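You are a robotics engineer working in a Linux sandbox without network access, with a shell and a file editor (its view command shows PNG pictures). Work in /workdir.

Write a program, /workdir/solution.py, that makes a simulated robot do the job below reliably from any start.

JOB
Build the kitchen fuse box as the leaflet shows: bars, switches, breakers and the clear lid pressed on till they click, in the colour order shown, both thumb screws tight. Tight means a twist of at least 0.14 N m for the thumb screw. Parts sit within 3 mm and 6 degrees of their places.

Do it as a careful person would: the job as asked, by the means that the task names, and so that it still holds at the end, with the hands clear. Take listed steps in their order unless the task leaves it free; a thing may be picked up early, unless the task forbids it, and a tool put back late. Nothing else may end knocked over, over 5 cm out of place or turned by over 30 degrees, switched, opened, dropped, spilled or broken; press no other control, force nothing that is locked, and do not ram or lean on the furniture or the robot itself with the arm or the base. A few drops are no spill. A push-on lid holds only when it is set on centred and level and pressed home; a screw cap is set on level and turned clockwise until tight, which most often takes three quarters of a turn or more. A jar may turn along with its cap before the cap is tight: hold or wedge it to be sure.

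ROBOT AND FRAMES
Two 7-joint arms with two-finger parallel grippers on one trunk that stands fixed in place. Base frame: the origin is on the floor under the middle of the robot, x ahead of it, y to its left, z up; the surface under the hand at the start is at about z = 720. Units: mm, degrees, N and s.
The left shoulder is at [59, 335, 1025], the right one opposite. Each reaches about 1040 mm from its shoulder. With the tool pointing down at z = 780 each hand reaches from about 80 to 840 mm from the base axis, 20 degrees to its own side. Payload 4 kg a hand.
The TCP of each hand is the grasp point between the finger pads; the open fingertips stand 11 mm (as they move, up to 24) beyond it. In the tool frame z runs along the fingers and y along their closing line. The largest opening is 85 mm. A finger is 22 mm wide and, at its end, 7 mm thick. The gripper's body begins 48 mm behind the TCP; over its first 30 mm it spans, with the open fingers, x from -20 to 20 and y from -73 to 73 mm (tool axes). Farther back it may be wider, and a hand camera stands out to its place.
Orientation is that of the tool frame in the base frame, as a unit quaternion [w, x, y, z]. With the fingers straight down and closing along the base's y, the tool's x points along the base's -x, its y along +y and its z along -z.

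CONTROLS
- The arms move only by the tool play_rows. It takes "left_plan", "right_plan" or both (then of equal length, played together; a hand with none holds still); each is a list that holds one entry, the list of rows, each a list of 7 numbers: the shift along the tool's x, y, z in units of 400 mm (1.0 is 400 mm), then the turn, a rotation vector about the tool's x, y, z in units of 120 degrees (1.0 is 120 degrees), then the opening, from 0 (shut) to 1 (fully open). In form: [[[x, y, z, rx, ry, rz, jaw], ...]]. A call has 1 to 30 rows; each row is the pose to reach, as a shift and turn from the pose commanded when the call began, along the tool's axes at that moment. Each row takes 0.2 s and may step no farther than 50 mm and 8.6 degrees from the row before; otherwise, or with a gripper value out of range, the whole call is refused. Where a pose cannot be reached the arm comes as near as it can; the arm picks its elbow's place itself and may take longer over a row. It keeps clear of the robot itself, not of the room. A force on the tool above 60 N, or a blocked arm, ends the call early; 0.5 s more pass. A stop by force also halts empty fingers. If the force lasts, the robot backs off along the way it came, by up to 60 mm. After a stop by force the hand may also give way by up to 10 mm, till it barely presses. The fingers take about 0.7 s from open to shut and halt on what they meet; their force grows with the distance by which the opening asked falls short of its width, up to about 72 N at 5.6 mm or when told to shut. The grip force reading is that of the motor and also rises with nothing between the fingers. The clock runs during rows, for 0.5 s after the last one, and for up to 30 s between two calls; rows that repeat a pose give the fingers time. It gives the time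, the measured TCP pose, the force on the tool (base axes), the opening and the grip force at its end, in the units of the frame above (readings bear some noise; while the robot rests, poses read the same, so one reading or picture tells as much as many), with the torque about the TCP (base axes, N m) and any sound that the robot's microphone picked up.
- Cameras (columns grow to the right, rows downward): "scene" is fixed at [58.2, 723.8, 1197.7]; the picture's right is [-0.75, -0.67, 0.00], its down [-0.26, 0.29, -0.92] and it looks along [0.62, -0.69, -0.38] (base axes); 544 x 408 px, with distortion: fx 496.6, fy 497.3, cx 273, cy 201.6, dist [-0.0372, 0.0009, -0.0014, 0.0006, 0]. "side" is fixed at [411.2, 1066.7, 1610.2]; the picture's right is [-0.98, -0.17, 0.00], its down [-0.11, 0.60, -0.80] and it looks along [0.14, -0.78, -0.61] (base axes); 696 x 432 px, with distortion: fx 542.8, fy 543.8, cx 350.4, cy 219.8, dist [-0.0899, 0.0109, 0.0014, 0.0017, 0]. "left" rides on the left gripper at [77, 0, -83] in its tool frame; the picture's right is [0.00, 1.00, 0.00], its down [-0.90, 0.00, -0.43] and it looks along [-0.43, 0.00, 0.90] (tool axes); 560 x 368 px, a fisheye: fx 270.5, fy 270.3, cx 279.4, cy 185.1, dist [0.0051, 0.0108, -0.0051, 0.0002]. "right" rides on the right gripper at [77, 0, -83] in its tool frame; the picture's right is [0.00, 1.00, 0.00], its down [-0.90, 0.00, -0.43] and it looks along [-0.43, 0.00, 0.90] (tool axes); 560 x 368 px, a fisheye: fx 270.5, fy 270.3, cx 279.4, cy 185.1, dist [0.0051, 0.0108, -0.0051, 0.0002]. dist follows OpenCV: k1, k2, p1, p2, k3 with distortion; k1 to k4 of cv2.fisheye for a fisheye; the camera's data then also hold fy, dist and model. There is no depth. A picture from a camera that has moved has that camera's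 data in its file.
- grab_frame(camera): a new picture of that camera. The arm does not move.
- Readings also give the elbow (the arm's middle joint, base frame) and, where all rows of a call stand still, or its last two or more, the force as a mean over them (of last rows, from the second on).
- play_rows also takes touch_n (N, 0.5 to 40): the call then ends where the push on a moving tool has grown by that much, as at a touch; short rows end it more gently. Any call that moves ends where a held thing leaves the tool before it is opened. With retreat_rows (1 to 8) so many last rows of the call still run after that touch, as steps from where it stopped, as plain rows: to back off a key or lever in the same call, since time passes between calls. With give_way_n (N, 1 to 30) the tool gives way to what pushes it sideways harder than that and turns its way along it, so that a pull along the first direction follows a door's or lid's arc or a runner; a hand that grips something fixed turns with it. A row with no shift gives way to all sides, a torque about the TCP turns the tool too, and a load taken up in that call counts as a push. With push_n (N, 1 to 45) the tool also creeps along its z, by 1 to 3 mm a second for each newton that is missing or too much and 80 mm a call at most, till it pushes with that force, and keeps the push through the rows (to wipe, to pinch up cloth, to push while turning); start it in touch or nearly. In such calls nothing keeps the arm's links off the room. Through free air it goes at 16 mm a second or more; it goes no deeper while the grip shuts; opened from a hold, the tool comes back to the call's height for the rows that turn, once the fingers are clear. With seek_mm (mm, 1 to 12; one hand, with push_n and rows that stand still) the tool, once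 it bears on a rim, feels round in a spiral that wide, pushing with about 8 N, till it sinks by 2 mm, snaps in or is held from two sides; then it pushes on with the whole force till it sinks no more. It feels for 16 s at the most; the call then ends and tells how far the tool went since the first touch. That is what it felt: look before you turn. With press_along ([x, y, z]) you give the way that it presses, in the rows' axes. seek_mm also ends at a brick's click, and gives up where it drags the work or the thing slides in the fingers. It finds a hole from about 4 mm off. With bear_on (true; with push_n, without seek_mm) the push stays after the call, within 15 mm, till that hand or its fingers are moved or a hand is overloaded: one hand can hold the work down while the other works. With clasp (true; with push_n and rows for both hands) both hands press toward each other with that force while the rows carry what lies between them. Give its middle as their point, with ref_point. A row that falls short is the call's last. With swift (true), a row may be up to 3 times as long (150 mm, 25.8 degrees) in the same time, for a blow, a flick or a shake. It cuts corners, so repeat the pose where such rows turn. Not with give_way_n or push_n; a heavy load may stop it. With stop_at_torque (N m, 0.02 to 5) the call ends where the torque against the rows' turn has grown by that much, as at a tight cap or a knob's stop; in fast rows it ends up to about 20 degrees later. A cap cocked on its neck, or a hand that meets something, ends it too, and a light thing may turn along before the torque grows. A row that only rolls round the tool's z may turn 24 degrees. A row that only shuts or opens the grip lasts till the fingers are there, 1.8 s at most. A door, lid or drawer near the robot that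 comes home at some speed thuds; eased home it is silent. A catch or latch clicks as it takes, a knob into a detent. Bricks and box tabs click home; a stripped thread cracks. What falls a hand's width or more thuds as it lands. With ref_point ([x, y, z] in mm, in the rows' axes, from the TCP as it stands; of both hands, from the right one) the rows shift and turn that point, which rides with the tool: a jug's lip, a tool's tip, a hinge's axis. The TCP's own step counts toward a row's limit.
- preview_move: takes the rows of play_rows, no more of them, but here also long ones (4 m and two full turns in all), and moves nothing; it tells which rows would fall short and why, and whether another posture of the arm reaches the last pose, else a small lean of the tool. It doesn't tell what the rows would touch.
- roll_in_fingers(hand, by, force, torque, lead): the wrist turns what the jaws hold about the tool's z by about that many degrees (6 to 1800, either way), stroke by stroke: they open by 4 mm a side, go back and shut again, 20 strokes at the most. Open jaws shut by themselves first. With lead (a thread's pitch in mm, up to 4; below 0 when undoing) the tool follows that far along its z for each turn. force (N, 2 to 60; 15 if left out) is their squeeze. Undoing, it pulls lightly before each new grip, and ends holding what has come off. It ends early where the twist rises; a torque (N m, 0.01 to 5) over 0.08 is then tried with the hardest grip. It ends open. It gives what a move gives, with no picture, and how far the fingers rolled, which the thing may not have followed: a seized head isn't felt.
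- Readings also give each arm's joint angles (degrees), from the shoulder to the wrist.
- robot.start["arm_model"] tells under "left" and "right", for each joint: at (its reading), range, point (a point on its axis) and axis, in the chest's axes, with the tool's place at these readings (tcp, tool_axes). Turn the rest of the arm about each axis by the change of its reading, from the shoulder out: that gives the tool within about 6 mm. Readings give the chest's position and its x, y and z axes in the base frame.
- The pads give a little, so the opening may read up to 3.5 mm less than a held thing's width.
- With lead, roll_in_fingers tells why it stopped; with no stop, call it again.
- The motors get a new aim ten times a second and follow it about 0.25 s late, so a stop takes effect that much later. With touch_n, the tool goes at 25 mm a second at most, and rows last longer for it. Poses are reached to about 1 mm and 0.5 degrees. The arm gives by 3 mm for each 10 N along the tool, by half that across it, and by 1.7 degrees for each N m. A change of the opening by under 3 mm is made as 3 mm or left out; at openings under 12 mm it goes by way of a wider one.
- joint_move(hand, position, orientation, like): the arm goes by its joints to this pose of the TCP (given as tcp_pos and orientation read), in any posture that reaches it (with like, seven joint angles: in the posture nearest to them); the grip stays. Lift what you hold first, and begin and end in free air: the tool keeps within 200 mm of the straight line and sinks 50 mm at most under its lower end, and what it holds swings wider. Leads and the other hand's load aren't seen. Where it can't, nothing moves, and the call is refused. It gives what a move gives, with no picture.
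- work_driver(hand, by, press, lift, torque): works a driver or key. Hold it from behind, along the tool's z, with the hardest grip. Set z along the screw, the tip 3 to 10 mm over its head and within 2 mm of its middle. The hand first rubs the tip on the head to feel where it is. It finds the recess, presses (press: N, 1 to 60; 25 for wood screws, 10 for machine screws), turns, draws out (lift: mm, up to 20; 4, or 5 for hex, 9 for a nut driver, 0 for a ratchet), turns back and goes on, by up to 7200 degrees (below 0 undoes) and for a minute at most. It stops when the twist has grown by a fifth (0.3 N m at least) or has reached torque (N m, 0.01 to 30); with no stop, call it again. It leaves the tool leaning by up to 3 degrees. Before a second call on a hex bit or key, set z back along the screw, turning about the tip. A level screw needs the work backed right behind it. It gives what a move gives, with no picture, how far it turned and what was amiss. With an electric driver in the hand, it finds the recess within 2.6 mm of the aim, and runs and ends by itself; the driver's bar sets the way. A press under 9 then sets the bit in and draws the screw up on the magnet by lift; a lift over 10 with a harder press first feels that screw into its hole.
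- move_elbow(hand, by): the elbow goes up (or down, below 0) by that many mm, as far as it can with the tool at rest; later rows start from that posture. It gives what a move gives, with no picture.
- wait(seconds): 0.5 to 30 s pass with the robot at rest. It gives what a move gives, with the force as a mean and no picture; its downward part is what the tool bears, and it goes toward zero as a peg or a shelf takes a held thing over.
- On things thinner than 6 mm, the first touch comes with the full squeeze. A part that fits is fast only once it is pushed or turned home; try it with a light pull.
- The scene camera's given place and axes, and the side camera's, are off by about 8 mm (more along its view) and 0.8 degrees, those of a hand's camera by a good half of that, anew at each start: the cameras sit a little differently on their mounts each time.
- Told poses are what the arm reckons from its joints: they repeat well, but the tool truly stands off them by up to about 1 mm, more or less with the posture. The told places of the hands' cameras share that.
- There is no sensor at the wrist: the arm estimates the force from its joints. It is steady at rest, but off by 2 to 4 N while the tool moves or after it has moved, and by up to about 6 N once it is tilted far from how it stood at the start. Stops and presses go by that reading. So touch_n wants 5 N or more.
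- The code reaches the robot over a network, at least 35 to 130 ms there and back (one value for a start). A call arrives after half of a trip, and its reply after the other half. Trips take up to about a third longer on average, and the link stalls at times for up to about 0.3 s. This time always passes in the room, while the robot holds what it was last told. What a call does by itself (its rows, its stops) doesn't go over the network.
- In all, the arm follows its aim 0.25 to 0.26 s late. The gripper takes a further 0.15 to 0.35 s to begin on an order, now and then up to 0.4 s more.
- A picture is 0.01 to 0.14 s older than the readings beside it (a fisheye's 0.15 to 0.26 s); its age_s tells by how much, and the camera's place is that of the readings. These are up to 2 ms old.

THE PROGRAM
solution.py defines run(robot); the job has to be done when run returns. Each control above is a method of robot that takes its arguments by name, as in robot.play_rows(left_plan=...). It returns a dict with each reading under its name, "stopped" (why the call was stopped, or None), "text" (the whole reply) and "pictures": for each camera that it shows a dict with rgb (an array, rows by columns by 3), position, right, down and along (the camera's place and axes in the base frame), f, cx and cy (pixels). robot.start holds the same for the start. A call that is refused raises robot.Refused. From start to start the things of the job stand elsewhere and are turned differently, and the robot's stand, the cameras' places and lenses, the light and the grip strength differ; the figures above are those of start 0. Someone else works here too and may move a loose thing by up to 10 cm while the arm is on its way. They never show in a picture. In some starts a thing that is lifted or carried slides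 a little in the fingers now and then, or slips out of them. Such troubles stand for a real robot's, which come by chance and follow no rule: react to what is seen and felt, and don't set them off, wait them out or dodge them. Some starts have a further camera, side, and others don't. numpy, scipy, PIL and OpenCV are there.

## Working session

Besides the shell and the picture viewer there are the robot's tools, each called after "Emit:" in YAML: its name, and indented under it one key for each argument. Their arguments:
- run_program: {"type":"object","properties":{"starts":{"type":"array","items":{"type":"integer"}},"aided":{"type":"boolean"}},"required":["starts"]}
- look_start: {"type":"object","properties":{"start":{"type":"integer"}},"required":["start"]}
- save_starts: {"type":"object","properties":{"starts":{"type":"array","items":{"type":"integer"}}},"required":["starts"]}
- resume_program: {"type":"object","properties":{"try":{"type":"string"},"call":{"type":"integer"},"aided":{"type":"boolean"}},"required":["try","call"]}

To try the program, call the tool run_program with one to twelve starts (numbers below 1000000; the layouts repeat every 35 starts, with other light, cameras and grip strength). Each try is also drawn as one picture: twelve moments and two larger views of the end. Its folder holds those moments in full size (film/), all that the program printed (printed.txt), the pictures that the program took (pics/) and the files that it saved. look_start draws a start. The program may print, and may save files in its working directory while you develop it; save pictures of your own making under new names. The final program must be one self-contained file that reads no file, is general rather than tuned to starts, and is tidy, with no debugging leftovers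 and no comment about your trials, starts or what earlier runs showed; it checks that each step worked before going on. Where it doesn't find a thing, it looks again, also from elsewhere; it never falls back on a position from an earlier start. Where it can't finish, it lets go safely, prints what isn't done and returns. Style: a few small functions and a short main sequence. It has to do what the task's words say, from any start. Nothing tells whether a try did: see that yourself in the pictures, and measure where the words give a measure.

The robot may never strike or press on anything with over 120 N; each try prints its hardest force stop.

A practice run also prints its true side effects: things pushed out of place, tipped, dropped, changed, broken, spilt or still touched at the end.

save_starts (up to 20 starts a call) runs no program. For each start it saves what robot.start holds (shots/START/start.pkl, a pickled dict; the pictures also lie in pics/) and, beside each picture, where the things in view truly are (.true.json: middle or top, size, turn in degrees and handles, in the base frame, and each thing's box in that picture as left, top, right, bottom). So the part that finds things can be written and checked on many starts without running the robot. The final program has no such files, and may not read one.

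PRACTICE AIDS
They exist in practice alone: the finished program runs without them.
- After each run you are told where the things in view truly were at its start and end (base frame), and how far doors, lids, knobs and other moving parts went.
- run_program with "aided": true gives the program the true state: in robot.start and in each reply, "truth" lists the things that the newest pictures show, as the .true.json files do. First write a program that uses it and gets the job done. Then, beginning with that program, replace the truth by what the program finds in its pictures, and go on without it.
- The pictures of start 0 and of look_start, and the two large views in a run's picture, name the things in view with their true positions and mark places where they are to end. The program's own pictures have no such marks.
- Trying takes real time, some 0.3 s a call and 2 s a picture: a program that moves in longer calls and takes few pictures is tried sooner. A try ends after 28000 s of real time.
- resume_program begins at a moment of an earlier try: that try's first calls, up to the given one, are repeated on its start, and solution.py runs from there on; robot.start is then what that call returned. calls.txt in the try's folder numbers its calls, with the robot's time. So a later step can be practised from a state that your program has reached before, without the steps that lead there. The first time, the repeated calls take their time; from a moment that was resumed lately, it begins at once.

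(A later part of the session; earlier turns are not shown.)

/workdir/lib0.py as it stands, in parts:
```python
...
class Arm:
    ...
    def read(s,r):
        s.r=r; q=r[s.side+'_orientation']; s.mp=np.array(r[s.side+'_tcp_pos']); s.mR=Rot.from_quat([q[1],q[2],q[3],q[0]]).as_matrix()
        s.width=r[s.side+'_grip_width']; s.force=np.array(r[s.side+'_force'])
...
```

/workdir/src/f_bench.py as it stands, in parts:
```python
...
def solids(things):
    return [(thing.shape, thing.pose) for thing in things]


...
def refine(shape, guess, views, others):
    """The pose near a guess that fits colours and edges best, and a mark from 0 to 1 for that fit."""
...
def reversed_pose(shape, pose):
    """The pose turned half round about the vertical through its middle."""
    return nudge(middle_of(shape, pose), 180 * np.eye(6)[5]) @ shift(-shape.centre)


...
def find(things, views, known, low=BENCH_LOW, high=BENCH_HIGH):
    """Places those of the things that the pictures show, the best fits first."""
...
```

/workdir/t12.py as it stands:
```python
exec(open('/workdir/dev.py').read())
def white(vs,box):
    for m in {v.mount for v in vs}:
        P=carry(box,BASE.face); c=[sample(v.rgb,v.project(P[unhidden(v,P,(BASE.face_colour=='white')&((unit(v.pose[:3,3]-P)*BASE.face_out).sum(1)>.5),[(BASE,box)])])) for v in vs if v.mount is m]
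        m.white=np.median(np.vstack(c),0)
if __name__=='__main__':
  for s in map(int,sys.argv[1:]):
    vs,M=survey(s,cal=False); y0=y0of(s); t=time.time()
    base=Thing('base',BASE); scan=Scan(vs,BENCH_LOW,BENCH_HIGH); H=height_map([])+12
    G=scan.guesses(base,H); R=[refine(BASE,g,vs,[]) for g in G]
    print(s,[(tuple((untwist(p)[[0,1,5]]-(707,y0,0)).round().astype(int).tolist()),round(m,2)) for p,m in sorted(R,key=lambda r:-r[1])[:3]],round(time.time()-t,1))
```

```bash
cd /workdir; cat src/f_bench.py src/g_kit.py
```

```text
# ---------------------------------------------------------------- the bench and what is on it

TABLE, TABLE_EDGE = 720, 460
MAT_TOP = TABLE + MAT_THICKNESS
AREA_LOW, AREA_SIZE = np.array([400, -800]), (700, 1600)
BENCH_LOW, BENCH_HIGH = np.array([450, -750]), np.array([1050, 650])


class Thing:
    """Something on the bench.

    seat is its place in the finished box, grips are blocks with the axis across which the fingers may take them,
    twins counts the turns about its z after which it is the same, and ups are the sides that it may have on top.
    """

    def __init__(self, name, shape, seat=None, grips=(), twins=1, ups=(Z,), odd_ups=()):
        self.name, self.shape, self.seat, self.grips, self.ups, self.odd_ups = name, shape, seat, grips, ups, odd_ups
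        self.twins = np.array([turn(Z, k * 360 / twins) for k in range(twins)])
        self.pose, self.fitted = None, False

    def place(self, pose):
        self.pose, self.relief = pose, relief(self.shape, pose)

    @property
    def middle(self):
        return middle_of(self.shape, self.pose)[:3, 3]

    def resting(self, up):
        """Its pose with that side on top, lying on the origin."""
        axis = np.cross(up, Z)
        pose = turn(unit(axis) if axis.any() else X, np.degrees(np.arccos(up[2]))) @ shift(-self.shape.centre)
        return shift(0, 0, -carry(pose, self.shape.corners)[:, 2].min()) @ pose


def middle_of(shape, pose):
    return pose @ shift(shape.centre)


def relief(shape, pose):
    """The cells of the height map that a shape covers, and its height over each."""
    corners = carry(pose, shape.corners)[:, :2] - AREA_LOW
    low, high = (np.clip(c, 0, AREA_SIZE).astype(int) for c in (corners.min(0), corners.max(0) + 2))
    tops, slopes = np.zeros(high - low, np.float32), 1 / (pose[2, :3] + 1e-9)
    for block, own in zip(shape.blocks, corners.reshape(-1, 8, 2)):
        first, last = (np.clip(c, low, high).astype(int) for c in (own.min(0), own.max(0) + 2))
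        cells = np.stack(np.mgrid[first[0]:last[0], first[1]:last[1]], -1) + AREA_LOW
        local = (cells - pose[:2, 3]) @ pose[:2, :3] - pose[2, 3] * pose[2, :3] - block.mid
        reach = (block.half + 0.3) * np.abs(slopes)
        enter, leave = (-local * slopes - reach).max(-1), (-local * slopes + reach).min(-1)
        met = enter < leave
        if block.round and abs(pose[2, 2]) > 0.99:
            met &= norm(local[..., :2] + leave[..., None] * pose[2, :2]) < block.half[0]
        patch = tops[tuple(map(slice, first - low, last - low))]
        np.maximum(patch, leave * met, out=patch)
    return tuple(map(slice, low, high)), tops


def height_map(things, margin=0):
    """How high the things stand over each square millimetre, widened by a margin."""
    heights = np.full(AREA_SIZE, TABLE, np.float32)
    for cells, tops in (thing.relief for thing in things):
        np.maximum(heights[cells], tops, out=heights[cells])
    return cv2.dilate(heights, cv2.getStructuringElement(cv2.MORPH_ELLIPSE, (2 * margin + 1,) * 2))


def height_at(heights, points):
    cells = np.clip(points[..., :2] - AREA_LOW + 0.5, 0, np.array(AREA_SIZE) - 1).astype(int)
    return heights[cells[..., 0], cells[..., 1]]


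def solids(things):
    return [(thing.shape, thing.pose) for thing in things]


# ---------------------------------------------------------------- finding things by colour and outline

HUES = {'red': (-4, 0.3), 'cloth': (-46, 0.42), 'orange': (-50, 0.4), 'brass': (-72, 0.38), 'yellow': (-84, 0.38),
        'green': (-141, 0.3), 'blue': (122, 0.18), 'purple': (61, 0.2)}
SHADES = {'white': (-0.65, 9), 'grey': (-0.95, 0.7), 'steel': (-1.2, 9), 'dark': (-9, -0.25)}
CELL, LEVELS = 3, 12 * np.arange(8)
LATTICE = np.array(list(itertools.product((-1, 0, 1), repeat=3)))
SEARCH_STEPS = np.r_[np.zeros((1, 6)), np.eye(6), -np.eye(6)]


def likeness(colour, tones):
    """How like the colour the tones are, from -1 to 1."""
    red, blue, light = np.moveaxis(tones, -1, 0)
    depth = np.hypot(red, blue)
    if colour == 'clear':
        return np.clip(blue * 12 + 1.6, -1, 1)
    if colour == 'metal':
        pale = (depth < 0.3) & (red > -0.05) & (light > -0.25)
        return np.maximum(likeness('brass', tones), pale * 1.7 - 1)
    if colour in HUES:
        hue, least = HUES[colour]
        off = (np.degrees(np.arctan2(blue, red)) - hue + 180) % 360 - 180
        return 2 / (1 + (off / 18) ** 4) / (1 + (least / (depth + 1e-3)) ** 6) - 1
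    low, high = SHADES[colour]
    neutral = 1 / (1 + (depth / (0.105 + 0.08 * np.maximum(-0.7 - light, 0))) ** 6)
    return 2 * neutral * np.clip(np.minimum(light - low, high - light) * 4 + 0.5, 0, 1) - 1


def probes(shape, pose, eye):
    """For each colour: points that should show it, with weights above zero, and points beside them that should not."""
    eye, groups = carry(inv(pose), eye[None])[0], []
    facing = (unit(eye - shape.face) * shape.face_out).sum(1) * ~shape.hides(SAME, eye, shape.face)
    outward = unit(shape.edge_a + shape.edge_b) * shape.step
    edge_seen = ~shape.hides(SAME, eye, shape.edge)
    for colour, piece in shape.pieces.items():
        inside = np.flatnonzero((shape.face_colour == colour) & (facing > 0.25))
        beside = np.flatnonzero((shape.edge_colour == colour) & edge_seen)
        beside = beside[~piece.hides(SAME, eye, 2 * shape.edge[beside] + 0.8 * outward[beside] - eye)]
        if colour != 'mark' and len(inside) and len(beside):
            share = facing[inside].sum() ** 0.3
            inside, beside = inside[::len(inside) // 50 + 1], beside[::len(beside) // 50 + 1]
            weights = np.r_[facing[inside] / facing[inside].sum(), np.full(len(beside), -1 / len(beside))]
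            groups.append((colour, np.r_[shape.face[inside], (shape.edge + outward)[beside]], weights * share))
    total = sum(np.abs(weights).sum() for _, _, weights in groups)
    return [(colour, points, weights / total) for colour, points, weights in groups]


def silhouettes(view, others):
    """A mask of the pixels that show the other things or the hand."""
    mask = np.zeros(view.rgb.shape[:2], np.uint8)
    for shape, pose in [*others, view.hand]:
        for block in shape.blocks:
            outline = view.project(carry(pose, block.mid + block.half * LATTICE))
            cv2.fillConvexPoly(mask, cv2.convexHull(outline.round().astype(np.int32)), 1)
    return cv2.dilate(mask, np.ones((3, 3)))


class Scan:
    """The bench from above: at several heights, what the pictures most nearly overhead show that is not yet known."""

    def __init__(self, views, known, low, high):
        points = np.stack(np.meshgrid(LEVELS, *map(np.arange, low, high, (CELL, CELL)), indexing='ij'), -1)[..., [1, 2, 0]].astype(np.float32)
        self.heights = height_map(known)
        points[..., 2] += np.minimum(height_at(self.heights, points), MAT_TOP)
        self.floor, flat = points[0], points.reshape(-1, 3)
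        steep = np.array([unit(view.pose[:3, 3].astype(np.float32) - flat)[:, 2] for view in views])
        for view, own in zip(views, steep):
            near = np.flatnonzero(own > 0.7)
            pixels = view.project(flat[near])
            own[near] += view.inside(pixels) & (sample(silhouettes(view, solids(known[1:])), pixels) == 0)
        tones = np.full((3, *flat.shape), np.nan, np.float32)
        for rank, chosen in enumerate(np.argsort(-steep, 0)[:3]):
            for index, view in enumerate(views):
                seen = (chosen == index) & (steep[index] > 1)
                tones[rank, seen] = view.tones(flat[seen])
        self.tones, self.layers = tones.reshape(3, *points.shape), {}

    def layer(self, colour, depth):
        """How well so many pictures agree on this colour at each spot and height."""
        if (colour, depth) not in self.layers:
            like = likeness(colour, self.tones[:depth])
            mean = np.nansum(like, 0) / np.isfinite(like).sum(0).clip(1)
            self.layers[colour, depth] = np.nan_to_num((mean + np.fmin.reduce(like)) / 2, nan=-1).astype(np.float32)
        return self.layers[colour, depth]

    def spots(self, shape, rest, depth, count):
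        """The places and headings at which the top view of a resting shape fits best."""
        pad, size = int(norm(shape.high - shape.low) / CELL), self.floor.shape[:2]
        groups = [(np.pad(self.layer(colour, depth), ((0,), (pad,), (pad,)), 'edge'), points, weights)
                  for colour, points, weights in probes(shape, rest, 900 * Z)]
        best, best_yaw = np.full(size, -1.0), np.zeros(size)
        for yaw in range(0, 360, 12):
            score = np.zeros(size, np.float32)
            for layer, points, weights in groups:
                cells = np.round((carry(turn(Z, yaw) @ rest, points) - Z) / (CELL, CELL, 12)).astype(int) + (pad, pad, 0)
                for (i, j, k), weight in zip(cells, weights):
                    cv2.scaleAdd(layer[min(max(k, 0), len(LEVELS) - 1), i:i + size[0], j:j + size[1]], weight, score, score)
            best_yaw[score > best], best = yaw, np.maximum(best, score)
        peaks = sorted(map(tuple, np.argwhere((best == cv2.dilate(best, np.ones((9, 9)))) & (best > 0.12))), key=lambda cell: -best[cell])
        spots = (shift(self.floor[cell]) @ turn(Z, best_yaw[cell]) for cell in peaks)
        return list(itertools.islice((spot for spot in spots if rests_on(self.heights, shape, spot @ rest, 0.45)), count))

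    def guesses(self, thing, ups, count, mix):
        """Likely poses of a thing; with mix, each spot is tried with every side on top."""
        rests, found = [thing.resting(up) for up in ups], []
        for rest, depth in itertools.product(rests, (1, 3)):
            for spot, other in itertools.product(self.spots(thing.shape, rest, depth, count), rests if mix else [rest]):
                if all(np.abs(apart(spot @ other, pose) / (5, 5, 5, 15, 15, 15)).max() > 1 for pose in found):
                    found.append(spot @ other)
        return found


def colour_tests(shape, pose, views, others):
    """The probes that each picture shows of a shape near this pose; those beside it must not fall on the others."""
    tests = []
    for view in views:
        eye = view.pose[:3, 3]
        for colour, points, weights in probes(shape, pose, eye):
            seen = unhidden(view, eye + (carry(pose, points) - eye) * np.where(weights < 0, 1.6, 1)[:, None], weights != 0, others)
            tests.append((view, colour, points[seen], weights[seen]))
    return tests


def colour_scores(tests, poses):
    """For each test, how well the colours in its picture fit the poses."""
    return np.array([likeness(colour, view.tones(carry(poses, points))) @ weights for view, colour, points, weights in tests])


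def colour_mark(tests, pose):
    """From 0 to 1: how well each of the colours fits."""
    if not tests:
        return 0.0
    colours = np.unique([colour for _, colour, *_ in tests], return_inverse=True)[1]
    totals = np.bincount(colours, [np.abs(weights).sum() for *_, weights in tests])
    return strict_mean(np.bincount(colours, colour_scores(tests, pose)) / (totals + 0.05), totals)


def settle(shape, pose, views, others, sizes, freedom=np.ones(6)):
    """Shifts and turns a guess about its middle until the colours fit no better."""
    scale = freedom * np.repeat([1, 100 / norm(shape.high - shape.low)], 3)
    for size in sizes:
        tests = colour_tests(shape, pose, views, others)
        for _ in range(8 if tests else 0):
            middle = middle_of(shape, pose)
            gains = colour_scores(tests, nudge(middle, SEARCH_STEPS * scale * size) @ shift(-shape.centre)).sum(0)
            steps = np.r_[SEARCH_STEPS[[0, gains.argmax()]], [unit(np.maximum(gains - gains[0], 0) @ SEARCH_STEPS) * k for k in (0.7, 1.4)]]
            poses = nudge(middle, steps * scale * size) @ shift(-shape.centre)
            best = colour_scores(tests, poses).sum(0).argmax()
            pose = poses[best]
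            if best == 0:
                break
    return pose


def nearest_views(views, point, count=5):
    """The pictures that show a spot from closest by."""
    clear = [view for view in views if len(unhidden(view, point[None], [True], []))]
    return sorted(clear, key=lambda view: norm(view.pose[:3, 3] - point) / unit(view.pose[:3, 3] - point)[2])[:count]


def neighbours(shape, pose, others):
    """Those of the others that stand close enough to hide part of a shape."""
    middle, size = middle_of(shape, pose)[None, :3, 3], norm(shape.high - shape.low) / 2
    return [(other, place) for other, place in others
            if norm((np.abs(carry(inv(place), middle)[0] - other.centre) - (other.high - other.low) / 2).clip(0)) < size + 50]


def refine(shape, guess, views, others):
    """The pose near a guess that fits colours and edges best, and a mark from 0 to 1 for that fit."""
    views, others = nearest_views(views, middle_of(shape, guess)[:3, 3]), neighbours(shape, guess, others)
    pose = settle(shape, guess, views, others, (5, 2.5))
    if colour_mark(colour_tests(shape, pose, views, others), pose) < 0.12:
        return pose, 0.0
    pose, support = fit(shape, pose, views, others, pivot=middle_of(shape, pose), reaches=(3, 2, 1.5, 1.2, 0.8))
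    return pose, abs(support * colour_mark(colour_tests(shape, pose, views, others), pose)) ** 0.5


def rests_on(heights, shape, pose, sunk=0.2):
    """Whether a shape at this pose lies on the bench, and neither floats nor sticks in something else."""
    points = carry(pose, shape.face)
    below = height_at(heights, points)
    return (np.mean(points[:, 2] < below - 5) < sunk and np.mean(points[:, 2] < np.minimum(below, MAT_TOP) - 7) < sunk / 4
            and (points[:, 2] - below).min() < 8 and points[:, 0].mean() > TABLE_EDGE + 11)


def reversed_pose(shape, pose):
    """The pose turned half round about the vertical through its middle."""
    return nudge(middle_of(shape, pose), 180 * np.eye(6)[5]) @ shift(-shape.centre)


def standing(shape, pose, mark):
    """The rank of a fit: shapes of several colours prove more than plain ones, and things seldom lean or stand on their heads."""
    lean = np.degrees(np.arccos(np.abs(pose[2, :3]).max().clip(0, 1)))
    return mark + 0.06 * len(shape.pieces) - 0.004 * np.clip(lean - 8, 0, 30) - 0.08 * (pose[2, 2] < -0.7)


def find(things, views, known, low=BENCH_LOW, high=BENCH_HIGH):
    """Places those of the things that the pictures show, the best fits first."""
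    known = list(known)
    for stage, least in enumerate((0.53, 0.42, 0.33)):
        missing, fits = [thing for thing in things if thing.pose is None], []
        scan = missing and Scan(views, known, low, high)
        for shape, thing in {thing.shape: thing for thing in missing}.items():
            count = 1 + stage + sum(other.shape is shape for other in missing)
            for guess in scan.guesses(thing, thing.ups + thing.odd_ups * (stage == 2), count, stage > 0):
                pose, mark = refine(shape, guess, views, solids(known))
                fits.append((shape, pose, mark))
                if mark > 0.3 and (len(thing.twins) == 1 or pose[2, 2] < 0.8):
                    fits.append((shape, *refine(shape, reversed_pose(shape, pose), views, solids(known))))
        for shape, pose, mark in sorted(fits, key=lambda found: -standing(*found)):
            thing = next((thing for thing in missing if thing.shape is shape and thing.pose is None), None)
            if thing and mark > least and rests_on(height_map(known), shape, pose):
                thing.place(pose)
                thing.mark = mark
                known.append(thing)


def find_leaflet(views, box, others):
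    """The pose of the leaflet, which leans back on its stand behind the box."""
    grid = np.array([(x, y, -MAT_THICKNESS, 0, 0, yaw) for x in range(110, 260, 15) for y in range(-200, 201, 20) for yaw in range(-25, 26, 5)])
    poses = box @ twist(grid) @ turn(Y, 30)
    pose, views = poses[len(poses) // 2], nearest_views(views, carry(box, 200 * X[None])[0])
    for _ in range(2):
        pose = poses[colour_scores(colour_tests(LEAFLET, pose, views, others), poses).sum(0).argmax()]
    return fit(LEAFLET, settle(LEAFLET, pose, views, others, (8, 4, 2), np.array([1, 1, 0, 0, 0, 1])), views, others, slack=(5, 5, 1, 0.3, 1, 3))


# ---------------------------------------------------------------- the leaflet's steps

RAIL = (('main switch', 'red', 2), ('earth leakage switch', 'yellow', 2), ('purple breaker', 'purple', 1), ('blue breaker', 'blue', 1),
        ('black breaker', 'dark', 1), ('black breaker', 'dark', 1), ('orange breaker', 'orange', 1), ('green breaker', 'green', 1),
        ('blank module', 'grey', 1))


def rail_modules():
    """The switches, the breakers and the blank, from right to left."""
    start = -5.5 * PITCH
    for name, colour, ways in RAIL:
        width, blank = 18 * ways - 0.2, colour == 'grey'
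        grips = [(Block('', 45, width, (49, 67)), X), (Block('', 45, width, (10, 67)), Y), (Block('', 82, width, (10, 49)), Y),
                 *((Block('', (s * 23, s * 41), width, (0, 49)), Z) for s in BOTH)]
        seat = shift(0, start + ways * PITCH / 2, 5.9)
        yield Thing(name, module_shape(colour, ways), seat, grips, 1 + blank, (Z, Y) if blank else (Z, Y, -Y), (X,) if blank else (X, -X))
        start += ways * PITCH


def kit_parts():
    """All parts in the order in which they go in."""
    rubber, plastic = Block('', 10, 31.8, (0, 28.8)), Block('', 14, 56, (0, 20))
    return [*(Thing('grommet', GROMMET, shift(83.5, k * SLOT_PITCH, 10.6), [(rubber, X), (rubber, Y)], 2, (Z, X), (Y,)) for k in (1, 0, -1)),
            *(Thing(f'{colour} bar', bar_shape(colour), shift(56, y, 3), [(plastic, X), (plastic, Y)], 2, (Z, X), (-Z,))
              for colour, y in (('blue', 42), ('green', -42))),
            Thing('busbar', BUSBAR, shift(-53, 1.5 * PITCH, 3), [(Block('', 12, 160, (2, 21.6)), X)], 1, (Z,), (-X, -Z)),
            *rail_modules(),
            Thing('cover', COVER, shift(0, 0, 40.5), [(Block('', (40.5, 52.5), 109, (18.8, 33)), X)]),
            *(Thing('thumb screw', SCREW, shift(*s * POST, 44.1), [(Block('', 19.8, 6, (17, 30)), X)], 24, (Z, X), (-Z,)) for s in (-1, 1)),
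            Thing('clear lid', LID, shift(0, 0, 60.5), [(Block('', 53, 212, (0, 28)), X)], 2)]
```

```bash
cd /workdir; cat exp_common.py; cat e4.py; cat t13.py; cat dev.py
```

```text
import pickle, time, os
np.set_printoptions(precision=2,suppress=True,linewidth=200)
def extra(r): return ' | '.join(l for l in r['text'].split('\n') if not l.startswith(('t:','left_','right_','chest','left joints allow','right joints allow')) and l.strip())
class Logged:
    def __init__(s, robot):
        s.robot=robot; s.start=robot.start; s.Refused=robot.Refused; s.log=[]; s.n=0; s.t=0
    def __getattr__(s, name):
        f=getattr(s.robot,name)
        def call(**kw):
            s.n+=1; r=f(**kw); s.t=r.get('t',s.t); s.last=r
            s.log.append((s.n,name,kw,{k:v for k,v in r.items() if k!='pictures'},{c:{k:v for k,v in p.items() if k!='rgb'} for c,p in r.get('pictures',{}).items()}))
            return r
        return call
    def save(s): pickle.dump(s.log,open('log.pkl','wb'))
def ori(yaw=0,tilt=0,tdir=0): return turn(Z,tdir)@turn(Y,-tilt)@turn(Z,yaw-tdir)@DOWN
def at(p,R): return shift(p)@R
def lookat(p,d,R): return at(np.array(p)-R[:3,:3]@(CAMERA[:3,2]*d+CAMERA[:3,3]),R)
def thing(r,name): return [t for t in r['truth'] if t['name']==name]
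def say(a,tag,*more): print(f'[{a.robot.n} t{a.robot.t:.0f}]',tag,a.pose[:3,3].round(1),'F',a.force.round(1),'M',a.torque,'w',a.width,extra(a.robot.last)[:150].replace('the commanded pose now',''),*more)
def run(robot):
    robot=Logged(robot)
    try: experiment(robot)
    finally: robot.save()
def calibrate(arms,y0):
    views=[]
    for a in arms:
        c=np.array([707,y0,745.]); way=np.degrees(np.arctan2(*(c-a.kinematics.shoulder)[1::-1]))
        for yaw,tilt,dd in ((0,25,0),(-90,25,0),(-150,10,0),(90,25,0),(20,55,0)):
            T=lookat(c,270,ori(way+yaw,tilt,way+dd))
            a.swing(T); a.move(still=1); views.append(a.look())
        a.swing(at((450,330*(1 if a.side=='left' else -1),1000),ori(0,10)))
    box=shift(707,y0,732)
    for re in((10,7,5,3,2),(4,3,2,1.2,.8),(2,1.2,.8,.8)):
        box,q=fit(BASE,box,views,slack=(5,5,3,.1,.1,1),reaches=re,remount=1.0)
    print('box',untwist(box),q,[untwist(a.mount.error) for a in arms]); return box
TINY=np.repeat([.02,.005],3)
class S: pass
def pick(a,shape,pose,grasp,opening,lift=110,look=True):
    T=pose@grasp
    a.swing(shift(0,0,max(90,880-T[2,3]))@T); a.move(shift(0,0,55)@T,jaw=opening,still=3)
    v=a.look()
    if look:
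        pose,q=fit(shape,pose,[v],slack=(3,3,.7,.3,.3,3),wobble=TINY,reaches=(5,3,2,1.2,.8)); print('  refit',untwist(pose),round(q,2)); T=pose@grasp
    a.move(shift(0,0,20)@T); a.move(T,step=5,touch_n=8); a.move(T,still=1)
    a.move(jaw=0,still=1); say(a,'shut'); held=inv(a.pose)@pose
    a.move(shift(0,0,20)@T,step=5); a.move(shift(0,0,lift)@T,step=25,still=2)
    v=a.look(); h,q=fit(shape,v.tool@held,[v],slack=(1.5,1,1.5,.7,1.5,.7),pivot=v.tool,wobble=TINY); h=inv(v.tool)@h
    print('  inhand vs grasp',untwist(h@inv(held)),round(q,2)); return h
def servo(a,shape,held,box,seat,hover,others=(),off=(0,0,0),rounds=2):
    for k in range(rounds):
        a.move(shift(np.array(off)+(0,0,hover))@box@seat@inv(held),step=15,still=3)
        v=a.look(); h,q=fit(shape,v.tool@held,[v],slack=(1,.7,1,.5,1,.5),pivot=v.tool,wobble=TINY)
        b,q2=fit(BASE,box,[v],others=[(shape,h),*others],slack=(1.5,1.5,1,.15,.15,.2),wobble=TINY)
        print('  servo: dheld',untwist(inv(v.tool)@h@inv(held)),round(q,2),'dbox',apart(b,box),round(q2,2),'part-seat',apart(h,b@seat),'tool noise',apart(a.pose,v.tool)[:3])
        held,box=inv(v.tool)@h,b
    return held,box
def where(a,held,box,seat): return apart(a.pose@held,box@seat)
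def release(a,shape,held,box,seat,opening,others=(),name=None):
    pose=a.pose@held; a.move(jaw=opening,still=1); say(a,'open'); a.move(shift(0,0,15)@a.pose,step=5); a.move(shift(0,0,45)@a.pose,still=3); v=a.look()
    h,q=fit(shape,pose,[v],others=[(BASE,box),*others],slack=(1.5,1.5,2,2,2,2),wobble=TINY); b,q2=fit(BASE,box,[v],others=[(shape,h),*others],slack=(1.5,1.5,1,.15,.15,.2),wobble=TINY)
    print('  final',apart(h,b@seat),round(q,2),[(t['centre'],t['yaw'],t['tilt']) for t in thing(a.robot.last,name)] if 'truth' in a.robot.last else ''); a.move(shift(0,0,60)@a.pose)
def install(a,shape,pose,grasp,opening,box,seat,hover,others=(),off=(0,0,0),name=None,seek=0,forces=(10,20,30,45),lift=110,look=True):
    print('==',name)
    held=pick(a,shape,pose,grasp,opening,lift,look); a.swing(shift(0,0,lift)@box@seat@inv(held))
    a.move(shift(np.array(off)+(0,0,hover+25))@box@seat@inv(held),step=25)
    held,b=servo(a,shape,held,box,seat,hover,others,off)
    a.move(shift(np.array(off)+(0,0,-3))@b@seat@inv(held),step=3,touch_n=6); say(a,'touch',where(a,held,b,seat))
    down=(a.pose[:3,:3].T@-Z).tolist()
    for f in forces:
        a.move(still=12,push_n=f,press_along=down,**({'seek_mm':seek} if seek else {})); say(a,f'push{f}',where(a,held,b,seat))
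        if 'click' in a.text: break
    a.move(still=2); a.look()
    release(a,shape,held,b,seat,opening,others,name); return shape,box@seat
def experiment(robot):
    robot.start.setdefault('pictures',{})
    st=pickle.load(open('/workdir/shots/1/start.pkl','rb')); now=dict(robot.start)
    for k in ('arm_model','chest position','chest axes'): now[k]=st[k]
    r=robot.wait(seconds=.5); now.update({k:v for k,v in r.items() if k!='pictures'}); now['pictures']={k:robot.grab_frame(camera=k)['pictures'][k] for k in('left','right')}; robot.start=now
    L,R=Arm(robot,'left'),Arm(robot,'right'); y0=110; a=L
    L.mount.error=twist([-0.17,0.08,-4.28,0.11,-0.11,0.37]); box=shift(707,110,732); c=(COVER,box@shift(0,0,40))
    way=-17; G=lambda yaw,lean=30:turn(Z,yaw)@at((3,0,22.2),ori(0,lean))@shift(0,0,-24.3)
    base=shift(771.5,214.2,732+40+18.8-17+2.6); z=0
    mz=lambda:round(float(a.torque@a.pose[:3,2]),3)
    P=lambda ang:base@G(way+55-ang)
    a.swing(shift(0,0,60)@P(0),P(55),P(110)); a.move(shift(0,0,20)@P(0),jaw=30); a.move(P(0),step=4,still=1); tight=0
    for k in range(9):
        a.move(jaw=17.3); g=robot.last['left_grasp_force']; ms=[]
        for part in np.linspace(0,110,15)[1:].reshape(2,7):
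            a.move(*[P(x) for x in part],still=1); ms.append(mz())
        say(a,f'stroke{k}',g,ms)
        a.move(jaw=30,still=1)
        tight+=ms[1]<-.22
        if tight==2: break
        a.move(*[P(x) for x in np.linspace(110,0,15)[1:]])
    a.move(shift(0,0,30)@a.pose,still=2); a.look()
    T=base@at((0,0,43),ori(way,0)); a.move(shift(0,0,25)@T,T,step=10,still=2); say(a,'upright',apart(a.pose,T)); a.look()
    for tq in (.14,.2,.3,.45,.6,.8,1.0,1.3):
        a.note(robot.roll_in_fingers(hand='left',by=90,force=40,torque=tq,lead=.8)); say(a,f'roll{tq}')
        if 'crack' in a.text: break
    a.move(jaw=36,still=1); a.move(shift(0,0,40)@a.pose,still=2); a.look()
exec(open('/workdir/t12.py').read().split("if __name__")[0])
NAME={'grommet':'cable grommet','blue bar':'blue neutral bar','green bar':'green earth bar','cover':'fuse box cover'}
def detect(s):
    vs,M=survey(s); y0=y0of(s); box,q=fit(BASE,shift(707,y0,732),vs); white(vs,box)
    known=[Thing('mat',MAT),Thing('base',Shape([Block('white',170,250,(0,40))],0))]
    for k in known: k.place(box)
    things=kit_parts(); t=time.time(); L,C=Thing('leaflet',LEAFLET),Thing('cloth',CLOTH)
    p,L.mark=find_leaflet(vs,box,solids(known)); L.place(p); H=height_map(known+[L])
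    C.place(Scan(vs,known+[L],(450,y0-700),(1000,y0+520)).guesses(C,(Z,),1,0)[0]); C.place(settle(CLOTH,C.pose,nearest_views(vs,C.middle),[],(15,7),np.array([1,1,0,0,0,0]))); C.mark=0
    find(things,vs,known+[L],(450,y0-520),(950,y0+520)); return vs,box,known,things+[L,C],time.time()-t
if __name__=='__main__':
  for s in map(int,sys.argv[1:]):
    vs,box,known,things,t=detect(s); T=truth(s); out=[]
    for th in things:
        if th.pose is None: out.append(th.name+':MISSING'); continue
        c=[t for t in T if t['name']==NAME.get(th.name,th.name)]
        if c and th.name!='thumb screw':
            t0=min(c,key=lambda t:norm(th.middle-t['centre'])); d=norm(th.middle-t0['centre']); tilt=np.degrees(np.arccos(th.pose[2,2].clip(-1,1)))
            if d>4.5 or abs(tilt-t0['tilt'])>9 or th.mark<.42: out.append(f"{th.name}:d{d:.0f} tilt{tilt:.0f}/{t0['tilt']} m{th.mark:.2f}")
        else: out.append(f"{th.name[:3]}{tuple((th.middle-box[:3,3]).round().astype(int).tolist())} t{np.degrees(np.arccos(th.pose[2,2].clip(-1,1))):.0f} m{th.mark:.2f}")
    print(s,'%.0fs'%t,' | '.join(out),flush=True)
    pickle.dump((box,[th.pose for th in things]),open(f'v/det{s}.pkl','wb'))
import glob,json,pickle,sys,time
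import numpy as np, cv2
def source(): return ''.join(open(f).read() for f in sorted(glob.glob('/workdir/src/*.py')))
exec(compile(source(),'all_src','exec'),globals())
open('/workdir/v/all_src.py','w').write(source())
def files(run): return [f for f in sorted(glob.glob(f'{run}/pics/*.png'),key=lambda f:int(f.split('/')[-1].split('_')[0])) if '/000_' not in f]
def loadv(f,mount=None,opening=85.2):
    p=json.load(open(f.replace('.png','.json'))); p['rgb']=cv2.imread(f)[...,::-1].copy()
    v=View(p,mount or Mount(),opening); v.name=f; return v
def rundir(s): return glob.glob(f'/workdir/runs/00[6-9]_start{s}')[0]
def truth(s):
    th={}
    for f in glob.glob(f'/workdir/shots/{s}/pics/*.true.json'):
        for t in json.load(open(f))['things']: th[(t['name'],tuple(t['centre']))]=t
    return list(th.values())
def y0of(s): return [t for t in truth(s) if t['name']=='busbar'][0]['centre'][1]-20
def survey(s,cal=True):
    M={k:Mount() for k in('left','right')}
    if cal:
        for k,e in pickle.load(open('/workdir/v/mounts.pkl','rb'))[s].items(): M[k].error=e
    return [loadv(f,M['left' if 'left' in f else 'right']) for f in files(rundir(s))],M
def overlay(v,items,others=(),crop=None,scale=3,size=None,dots=True,pad=8):
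    pts=[]
    for k,(s,T) in enumerate(items):
        keep=seen_edges(v,s,T,[i for j,i in enumerate(items) if j!=k]+list(others))
        P=carry(T,s.edge[keep]); A=s.edge_along[keep]@T[:3,:3].T
        pts.append(np.stack([v.project(P-.5*A),v.project(P+.5*A)],1))
    pts=np.vstack(pts)
    if crop is None:
        q=pts.reshape(-1,2) if len(pts) else np.array([[0,0],[560,368]])
        crop=(*np.maximum(q.min(0)-pad,0).astype(int),*np.minimum(q.max(0)+pad,[560,368]).astype(int))
    x0,y0,x1,y1=crop
    if size: scale=min(size[0]/(x1-x0),size[1]/(y1-y0))
    M=np.array([[scale,0,(0.5-x0)*scale-.5],[0,scale,(0.5-y0)*scale-.5]])
    im=cv2.warpAffine(v.rgb.clip(0,255).astype(np.uint8),M,size or (int((x1-x0)*scale),int((y1-y0)*scale)),flags=cv2.INTER_CUBIC)
    if dots:
        for a,b in pts@M[:,:2].T+M[:,2]: cv2.line(im,tuple((a*16).astype(int)),tuple((b*16).astype(int)),(255,0,255),1,cv2.LINE_AA,4)
    return im
def sheet(ims,cols,name='v/a.png'):
    h=max(i.shape[0] for i in ims); w=max(i.shape[1] for i in ims)
    ims=[np.pad(i,((0,h-i.shape[0]),(0,w-i.shape[1]),(0,0))) for i in ims]
    while len(ims)%cols: ims.append(ims[0]*0)
    cv2.imwrite(name,np.vstack([np.hstack(ims[i:i+cols]) for i in range(0,len(ims),cols)])[...,::-1])
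def label(im,t):
    cv2.putText(im,str(t),(3,14),0,0.5,(255,255,0),1,cv2.LINE_AA); return im
np.set_printoptions(precision=2,suppress=True,linewidth=160)
KIND={'main switch':('red',2),'earth leakage switch':('yellow',2),'purple breaker':('purple',1),'blue breaker':('blue',1),'black breaker':('dark',1),'orange breaker':('orange',1),'green breaker':('green',1),'blank module':('grey',1)}
def ortho(vs,xr,yr,z,res=1.,grid=0,origin=(0,0)):
    u,w=np.meshgrid(np.arange(yr[1],yr[0],-res),np.arange(xr[1],xr[0],-res)); P=np.stack([w+origin[0],u+origin[1],0*u+z],-1)
    best=np.full(u.shape,1e9); out=np.zeros(u.shape+(3,),np.uint8)
    for v in vs:
        px=v.project(P); ok=v.inside(px)&(px[...,1]<232)|v.inside(px)&(np.abs(px[...,0]-280)<60)&(px[...,1]<300); d=norm(P-v.pose[:3,3])+1e4*~ok; m=d<best
        out[m]=cv2.remap(v.rgb,px.astype(np.float32),None,cv2.INTER_CUBIC).clip(0,255)[m]; best=np.minimum(best,d)
    if grid:
        for y in range(int(np.ceil(yr[0]/grid))*grid,yr[1],grid):
            c=int((yr[1]-y)/res); out[::4,c%out.shape[1]]=(255,0,255); cv2.putText(out,str(y),(c+2,12),0,.4,(255,255,0),1)
        for x in range(int(np.ceil(xr[0]/grid))*grid,xr[1],grid):
            c=int((xr[1]-x)/res); out[c%out.shape[0],::4]=(255,0,255); cv2.putText(out,str(x),(2,c-2),0,.4,(255,255,0),1)
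    return out
```

```bash
cd /workdir; cat t12.py; cat t19.py; cat summ.py; python3 - <<'E'
import re
s=open('src/f_bench.py').read()
s=s.replace("pose, mark = refine(shape, guess, views, solids(known))","pose, mark = refine(shape, guess, views, solids(known[1:]))").replace("reversed_pose(shape, pose), views, solids(known))))","reversed_pose(shape, pose), views, solids(known[1:]))))")
open('src/f_bench.py','w').write(s)
s=open('t13.py').read()
s=s.replace("find(things,vs,known+[L],(450,y0-520),(950,y0+520)); return","B=[th for th in things if 'blank' in th.name]; find([th for th in things if th not in B],vs,known+[L],(450,y0-520),(950,y0+520)); find(B,vs,known+[L]+[th for th in things if th.pose is not None],(450,y0-520),(950,y0+520)); return")
open('t13.py','w').write(s)
E
ls v/det*
```

```text
exec(open('/workdir/dev.py').read())
def white(vs,box):
    for m in {v.mount for v in vs}:
        P=carry(box,BASE.face); c=[sample(v.rgb,v.project(P[unhidden(v,P,(BASE.face_colour=='white')&((unit(v.pose[:3,3]-P)*BASE.face_out).sum(1)>.5),[(BASE,box)])])) for v in vs if v.mount is m]
        m.white=np.median(np.vstack(c),0)
if __name__=='__main__':
  for s in map(int,sys.argv[1:]):
    vs,M=survey(s,cal=False); y0=y0of(s); t=time.time()
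    base=Thing('base',BASE); scan=Scan(vs,BENCH_LOW,BENCH_HIGH); H=height_map([])+12
    G=scan.guesses(base,H); R=[refine(BASE,g,vs,[]) for g in G]
    print(s,[(tuple((untwist(p)[[0,1,5]]-(707,y0,0)).round().astype(int).tolist()),round(m,2)) for p,m in sorted(R,key=lambda r:-r[1])[:3]],round(time.time()-t,1))
exec(open('/workdir/t17.py').read().split("if __name__=='__main__':\n  for a")[0])
for a in sys.argv[1:]:
    s,name=a.split(':'); s=int(s)
    vs,box,known,things=setup(s); th=[t for t in things if t.name.startswith(name)][0]; name=th.name
    C=[np.array(t['centre'],float) for t in truth(s) if t['name']==NAME.get(name,name)]
    known+=[t for t in things[:-1] if t is not th and t.pose is not None]; O=solids(known[1:]); sc=Scan(vs,known,(450,box[1,3]-520),(950,box[1,3]+520)); print('==',s,name,C)
    for up in th.ups:
      for depth in (1,3):
        for spot in sc.spots(th.shape,th.resting(up),depth,4):
            g=spot@th.resting(up); p,m=refine(th.shape,g,vs,O); print('  depth',depth,up,untwist(spot)[[0,1,2,5]].round(),'->',middle_of(th.shape,p)[:3,3].round(),p[2,:3].round(1),'m%.2f'%m,rests_on(sc.heights,th.shape,p),parts(th.shape,p,vs,O))
    print([(c,len(P),np.abs(w).sum().round(2),(w>0).sum()) for c,P,w in probes(th.shape,SAME,900*Z)])
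import json,glob,pickle,sys
for s in list(range(37))+[70]:
    th={}
    fs=glob.glob(f'shots/{s}/pics/*.true.json')
    if not fs: continue
    for f in fs:
        for t in json.load(open(f))['things']:
            th[(t['name'],tuple(t['centre']))]=t
    d=pickle.load(open(f'shots/{s}/start.pkl','rb'))
    print('== start',s,list(d['pictures'].keys()),d['left_tcp_pos'],d['right_tcp_pos'],d['chest position'])
    line=[]
    for k,t in sorted(th.items()):
        if t['name'] in('cable grommet','busbar','fuse box cover','blue neutral bar','green earth bar') or not (t['name'].endswith('breaker') or t['name'].endswith('switch') or t['name'].endswith('module')):
            print('   ',t['name'],t['centre'],'yaw',t['yaw'],'tilt',t['tilt'],t['foot_top_z'],{k:v for k,v in t.items() if k not in('name','centre','yaw','tilt','foot_top_z','box','size')})
        else: line.append((t['centre'][0],t['centre'][1],t['name'].split()[0],t['yaw']))
    print('   ',sorted(line))
v/det0.pkl
v/det1.pkl
v/det10.pkl
v/det11.pkl
v/det12.pkl
v/det13.pkl
v/det14.pkl
v/det15.pkl
v/det16.pkl
v/det17.pkl
v/det18.pkl
v/det19.pkl
v/det2.pkl
v/det20.pkl
v/det21.pkl
v/det22.pkl
v/det23.pkl
v/det24.pkl
v/det25.pkl
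v/det26.pkl
v/det27.pkl
v/det28.pkl
v/det29.pkl
v/det3.pkl
v/det30.pkl
v/det31.pkl
v/det32.pkl
v/det33.pkl
v/det34.pkl
v/det4.pkl
v/det5.pkl
v/det6.pkl
v/det7.pkl
v/det9.pkl
```

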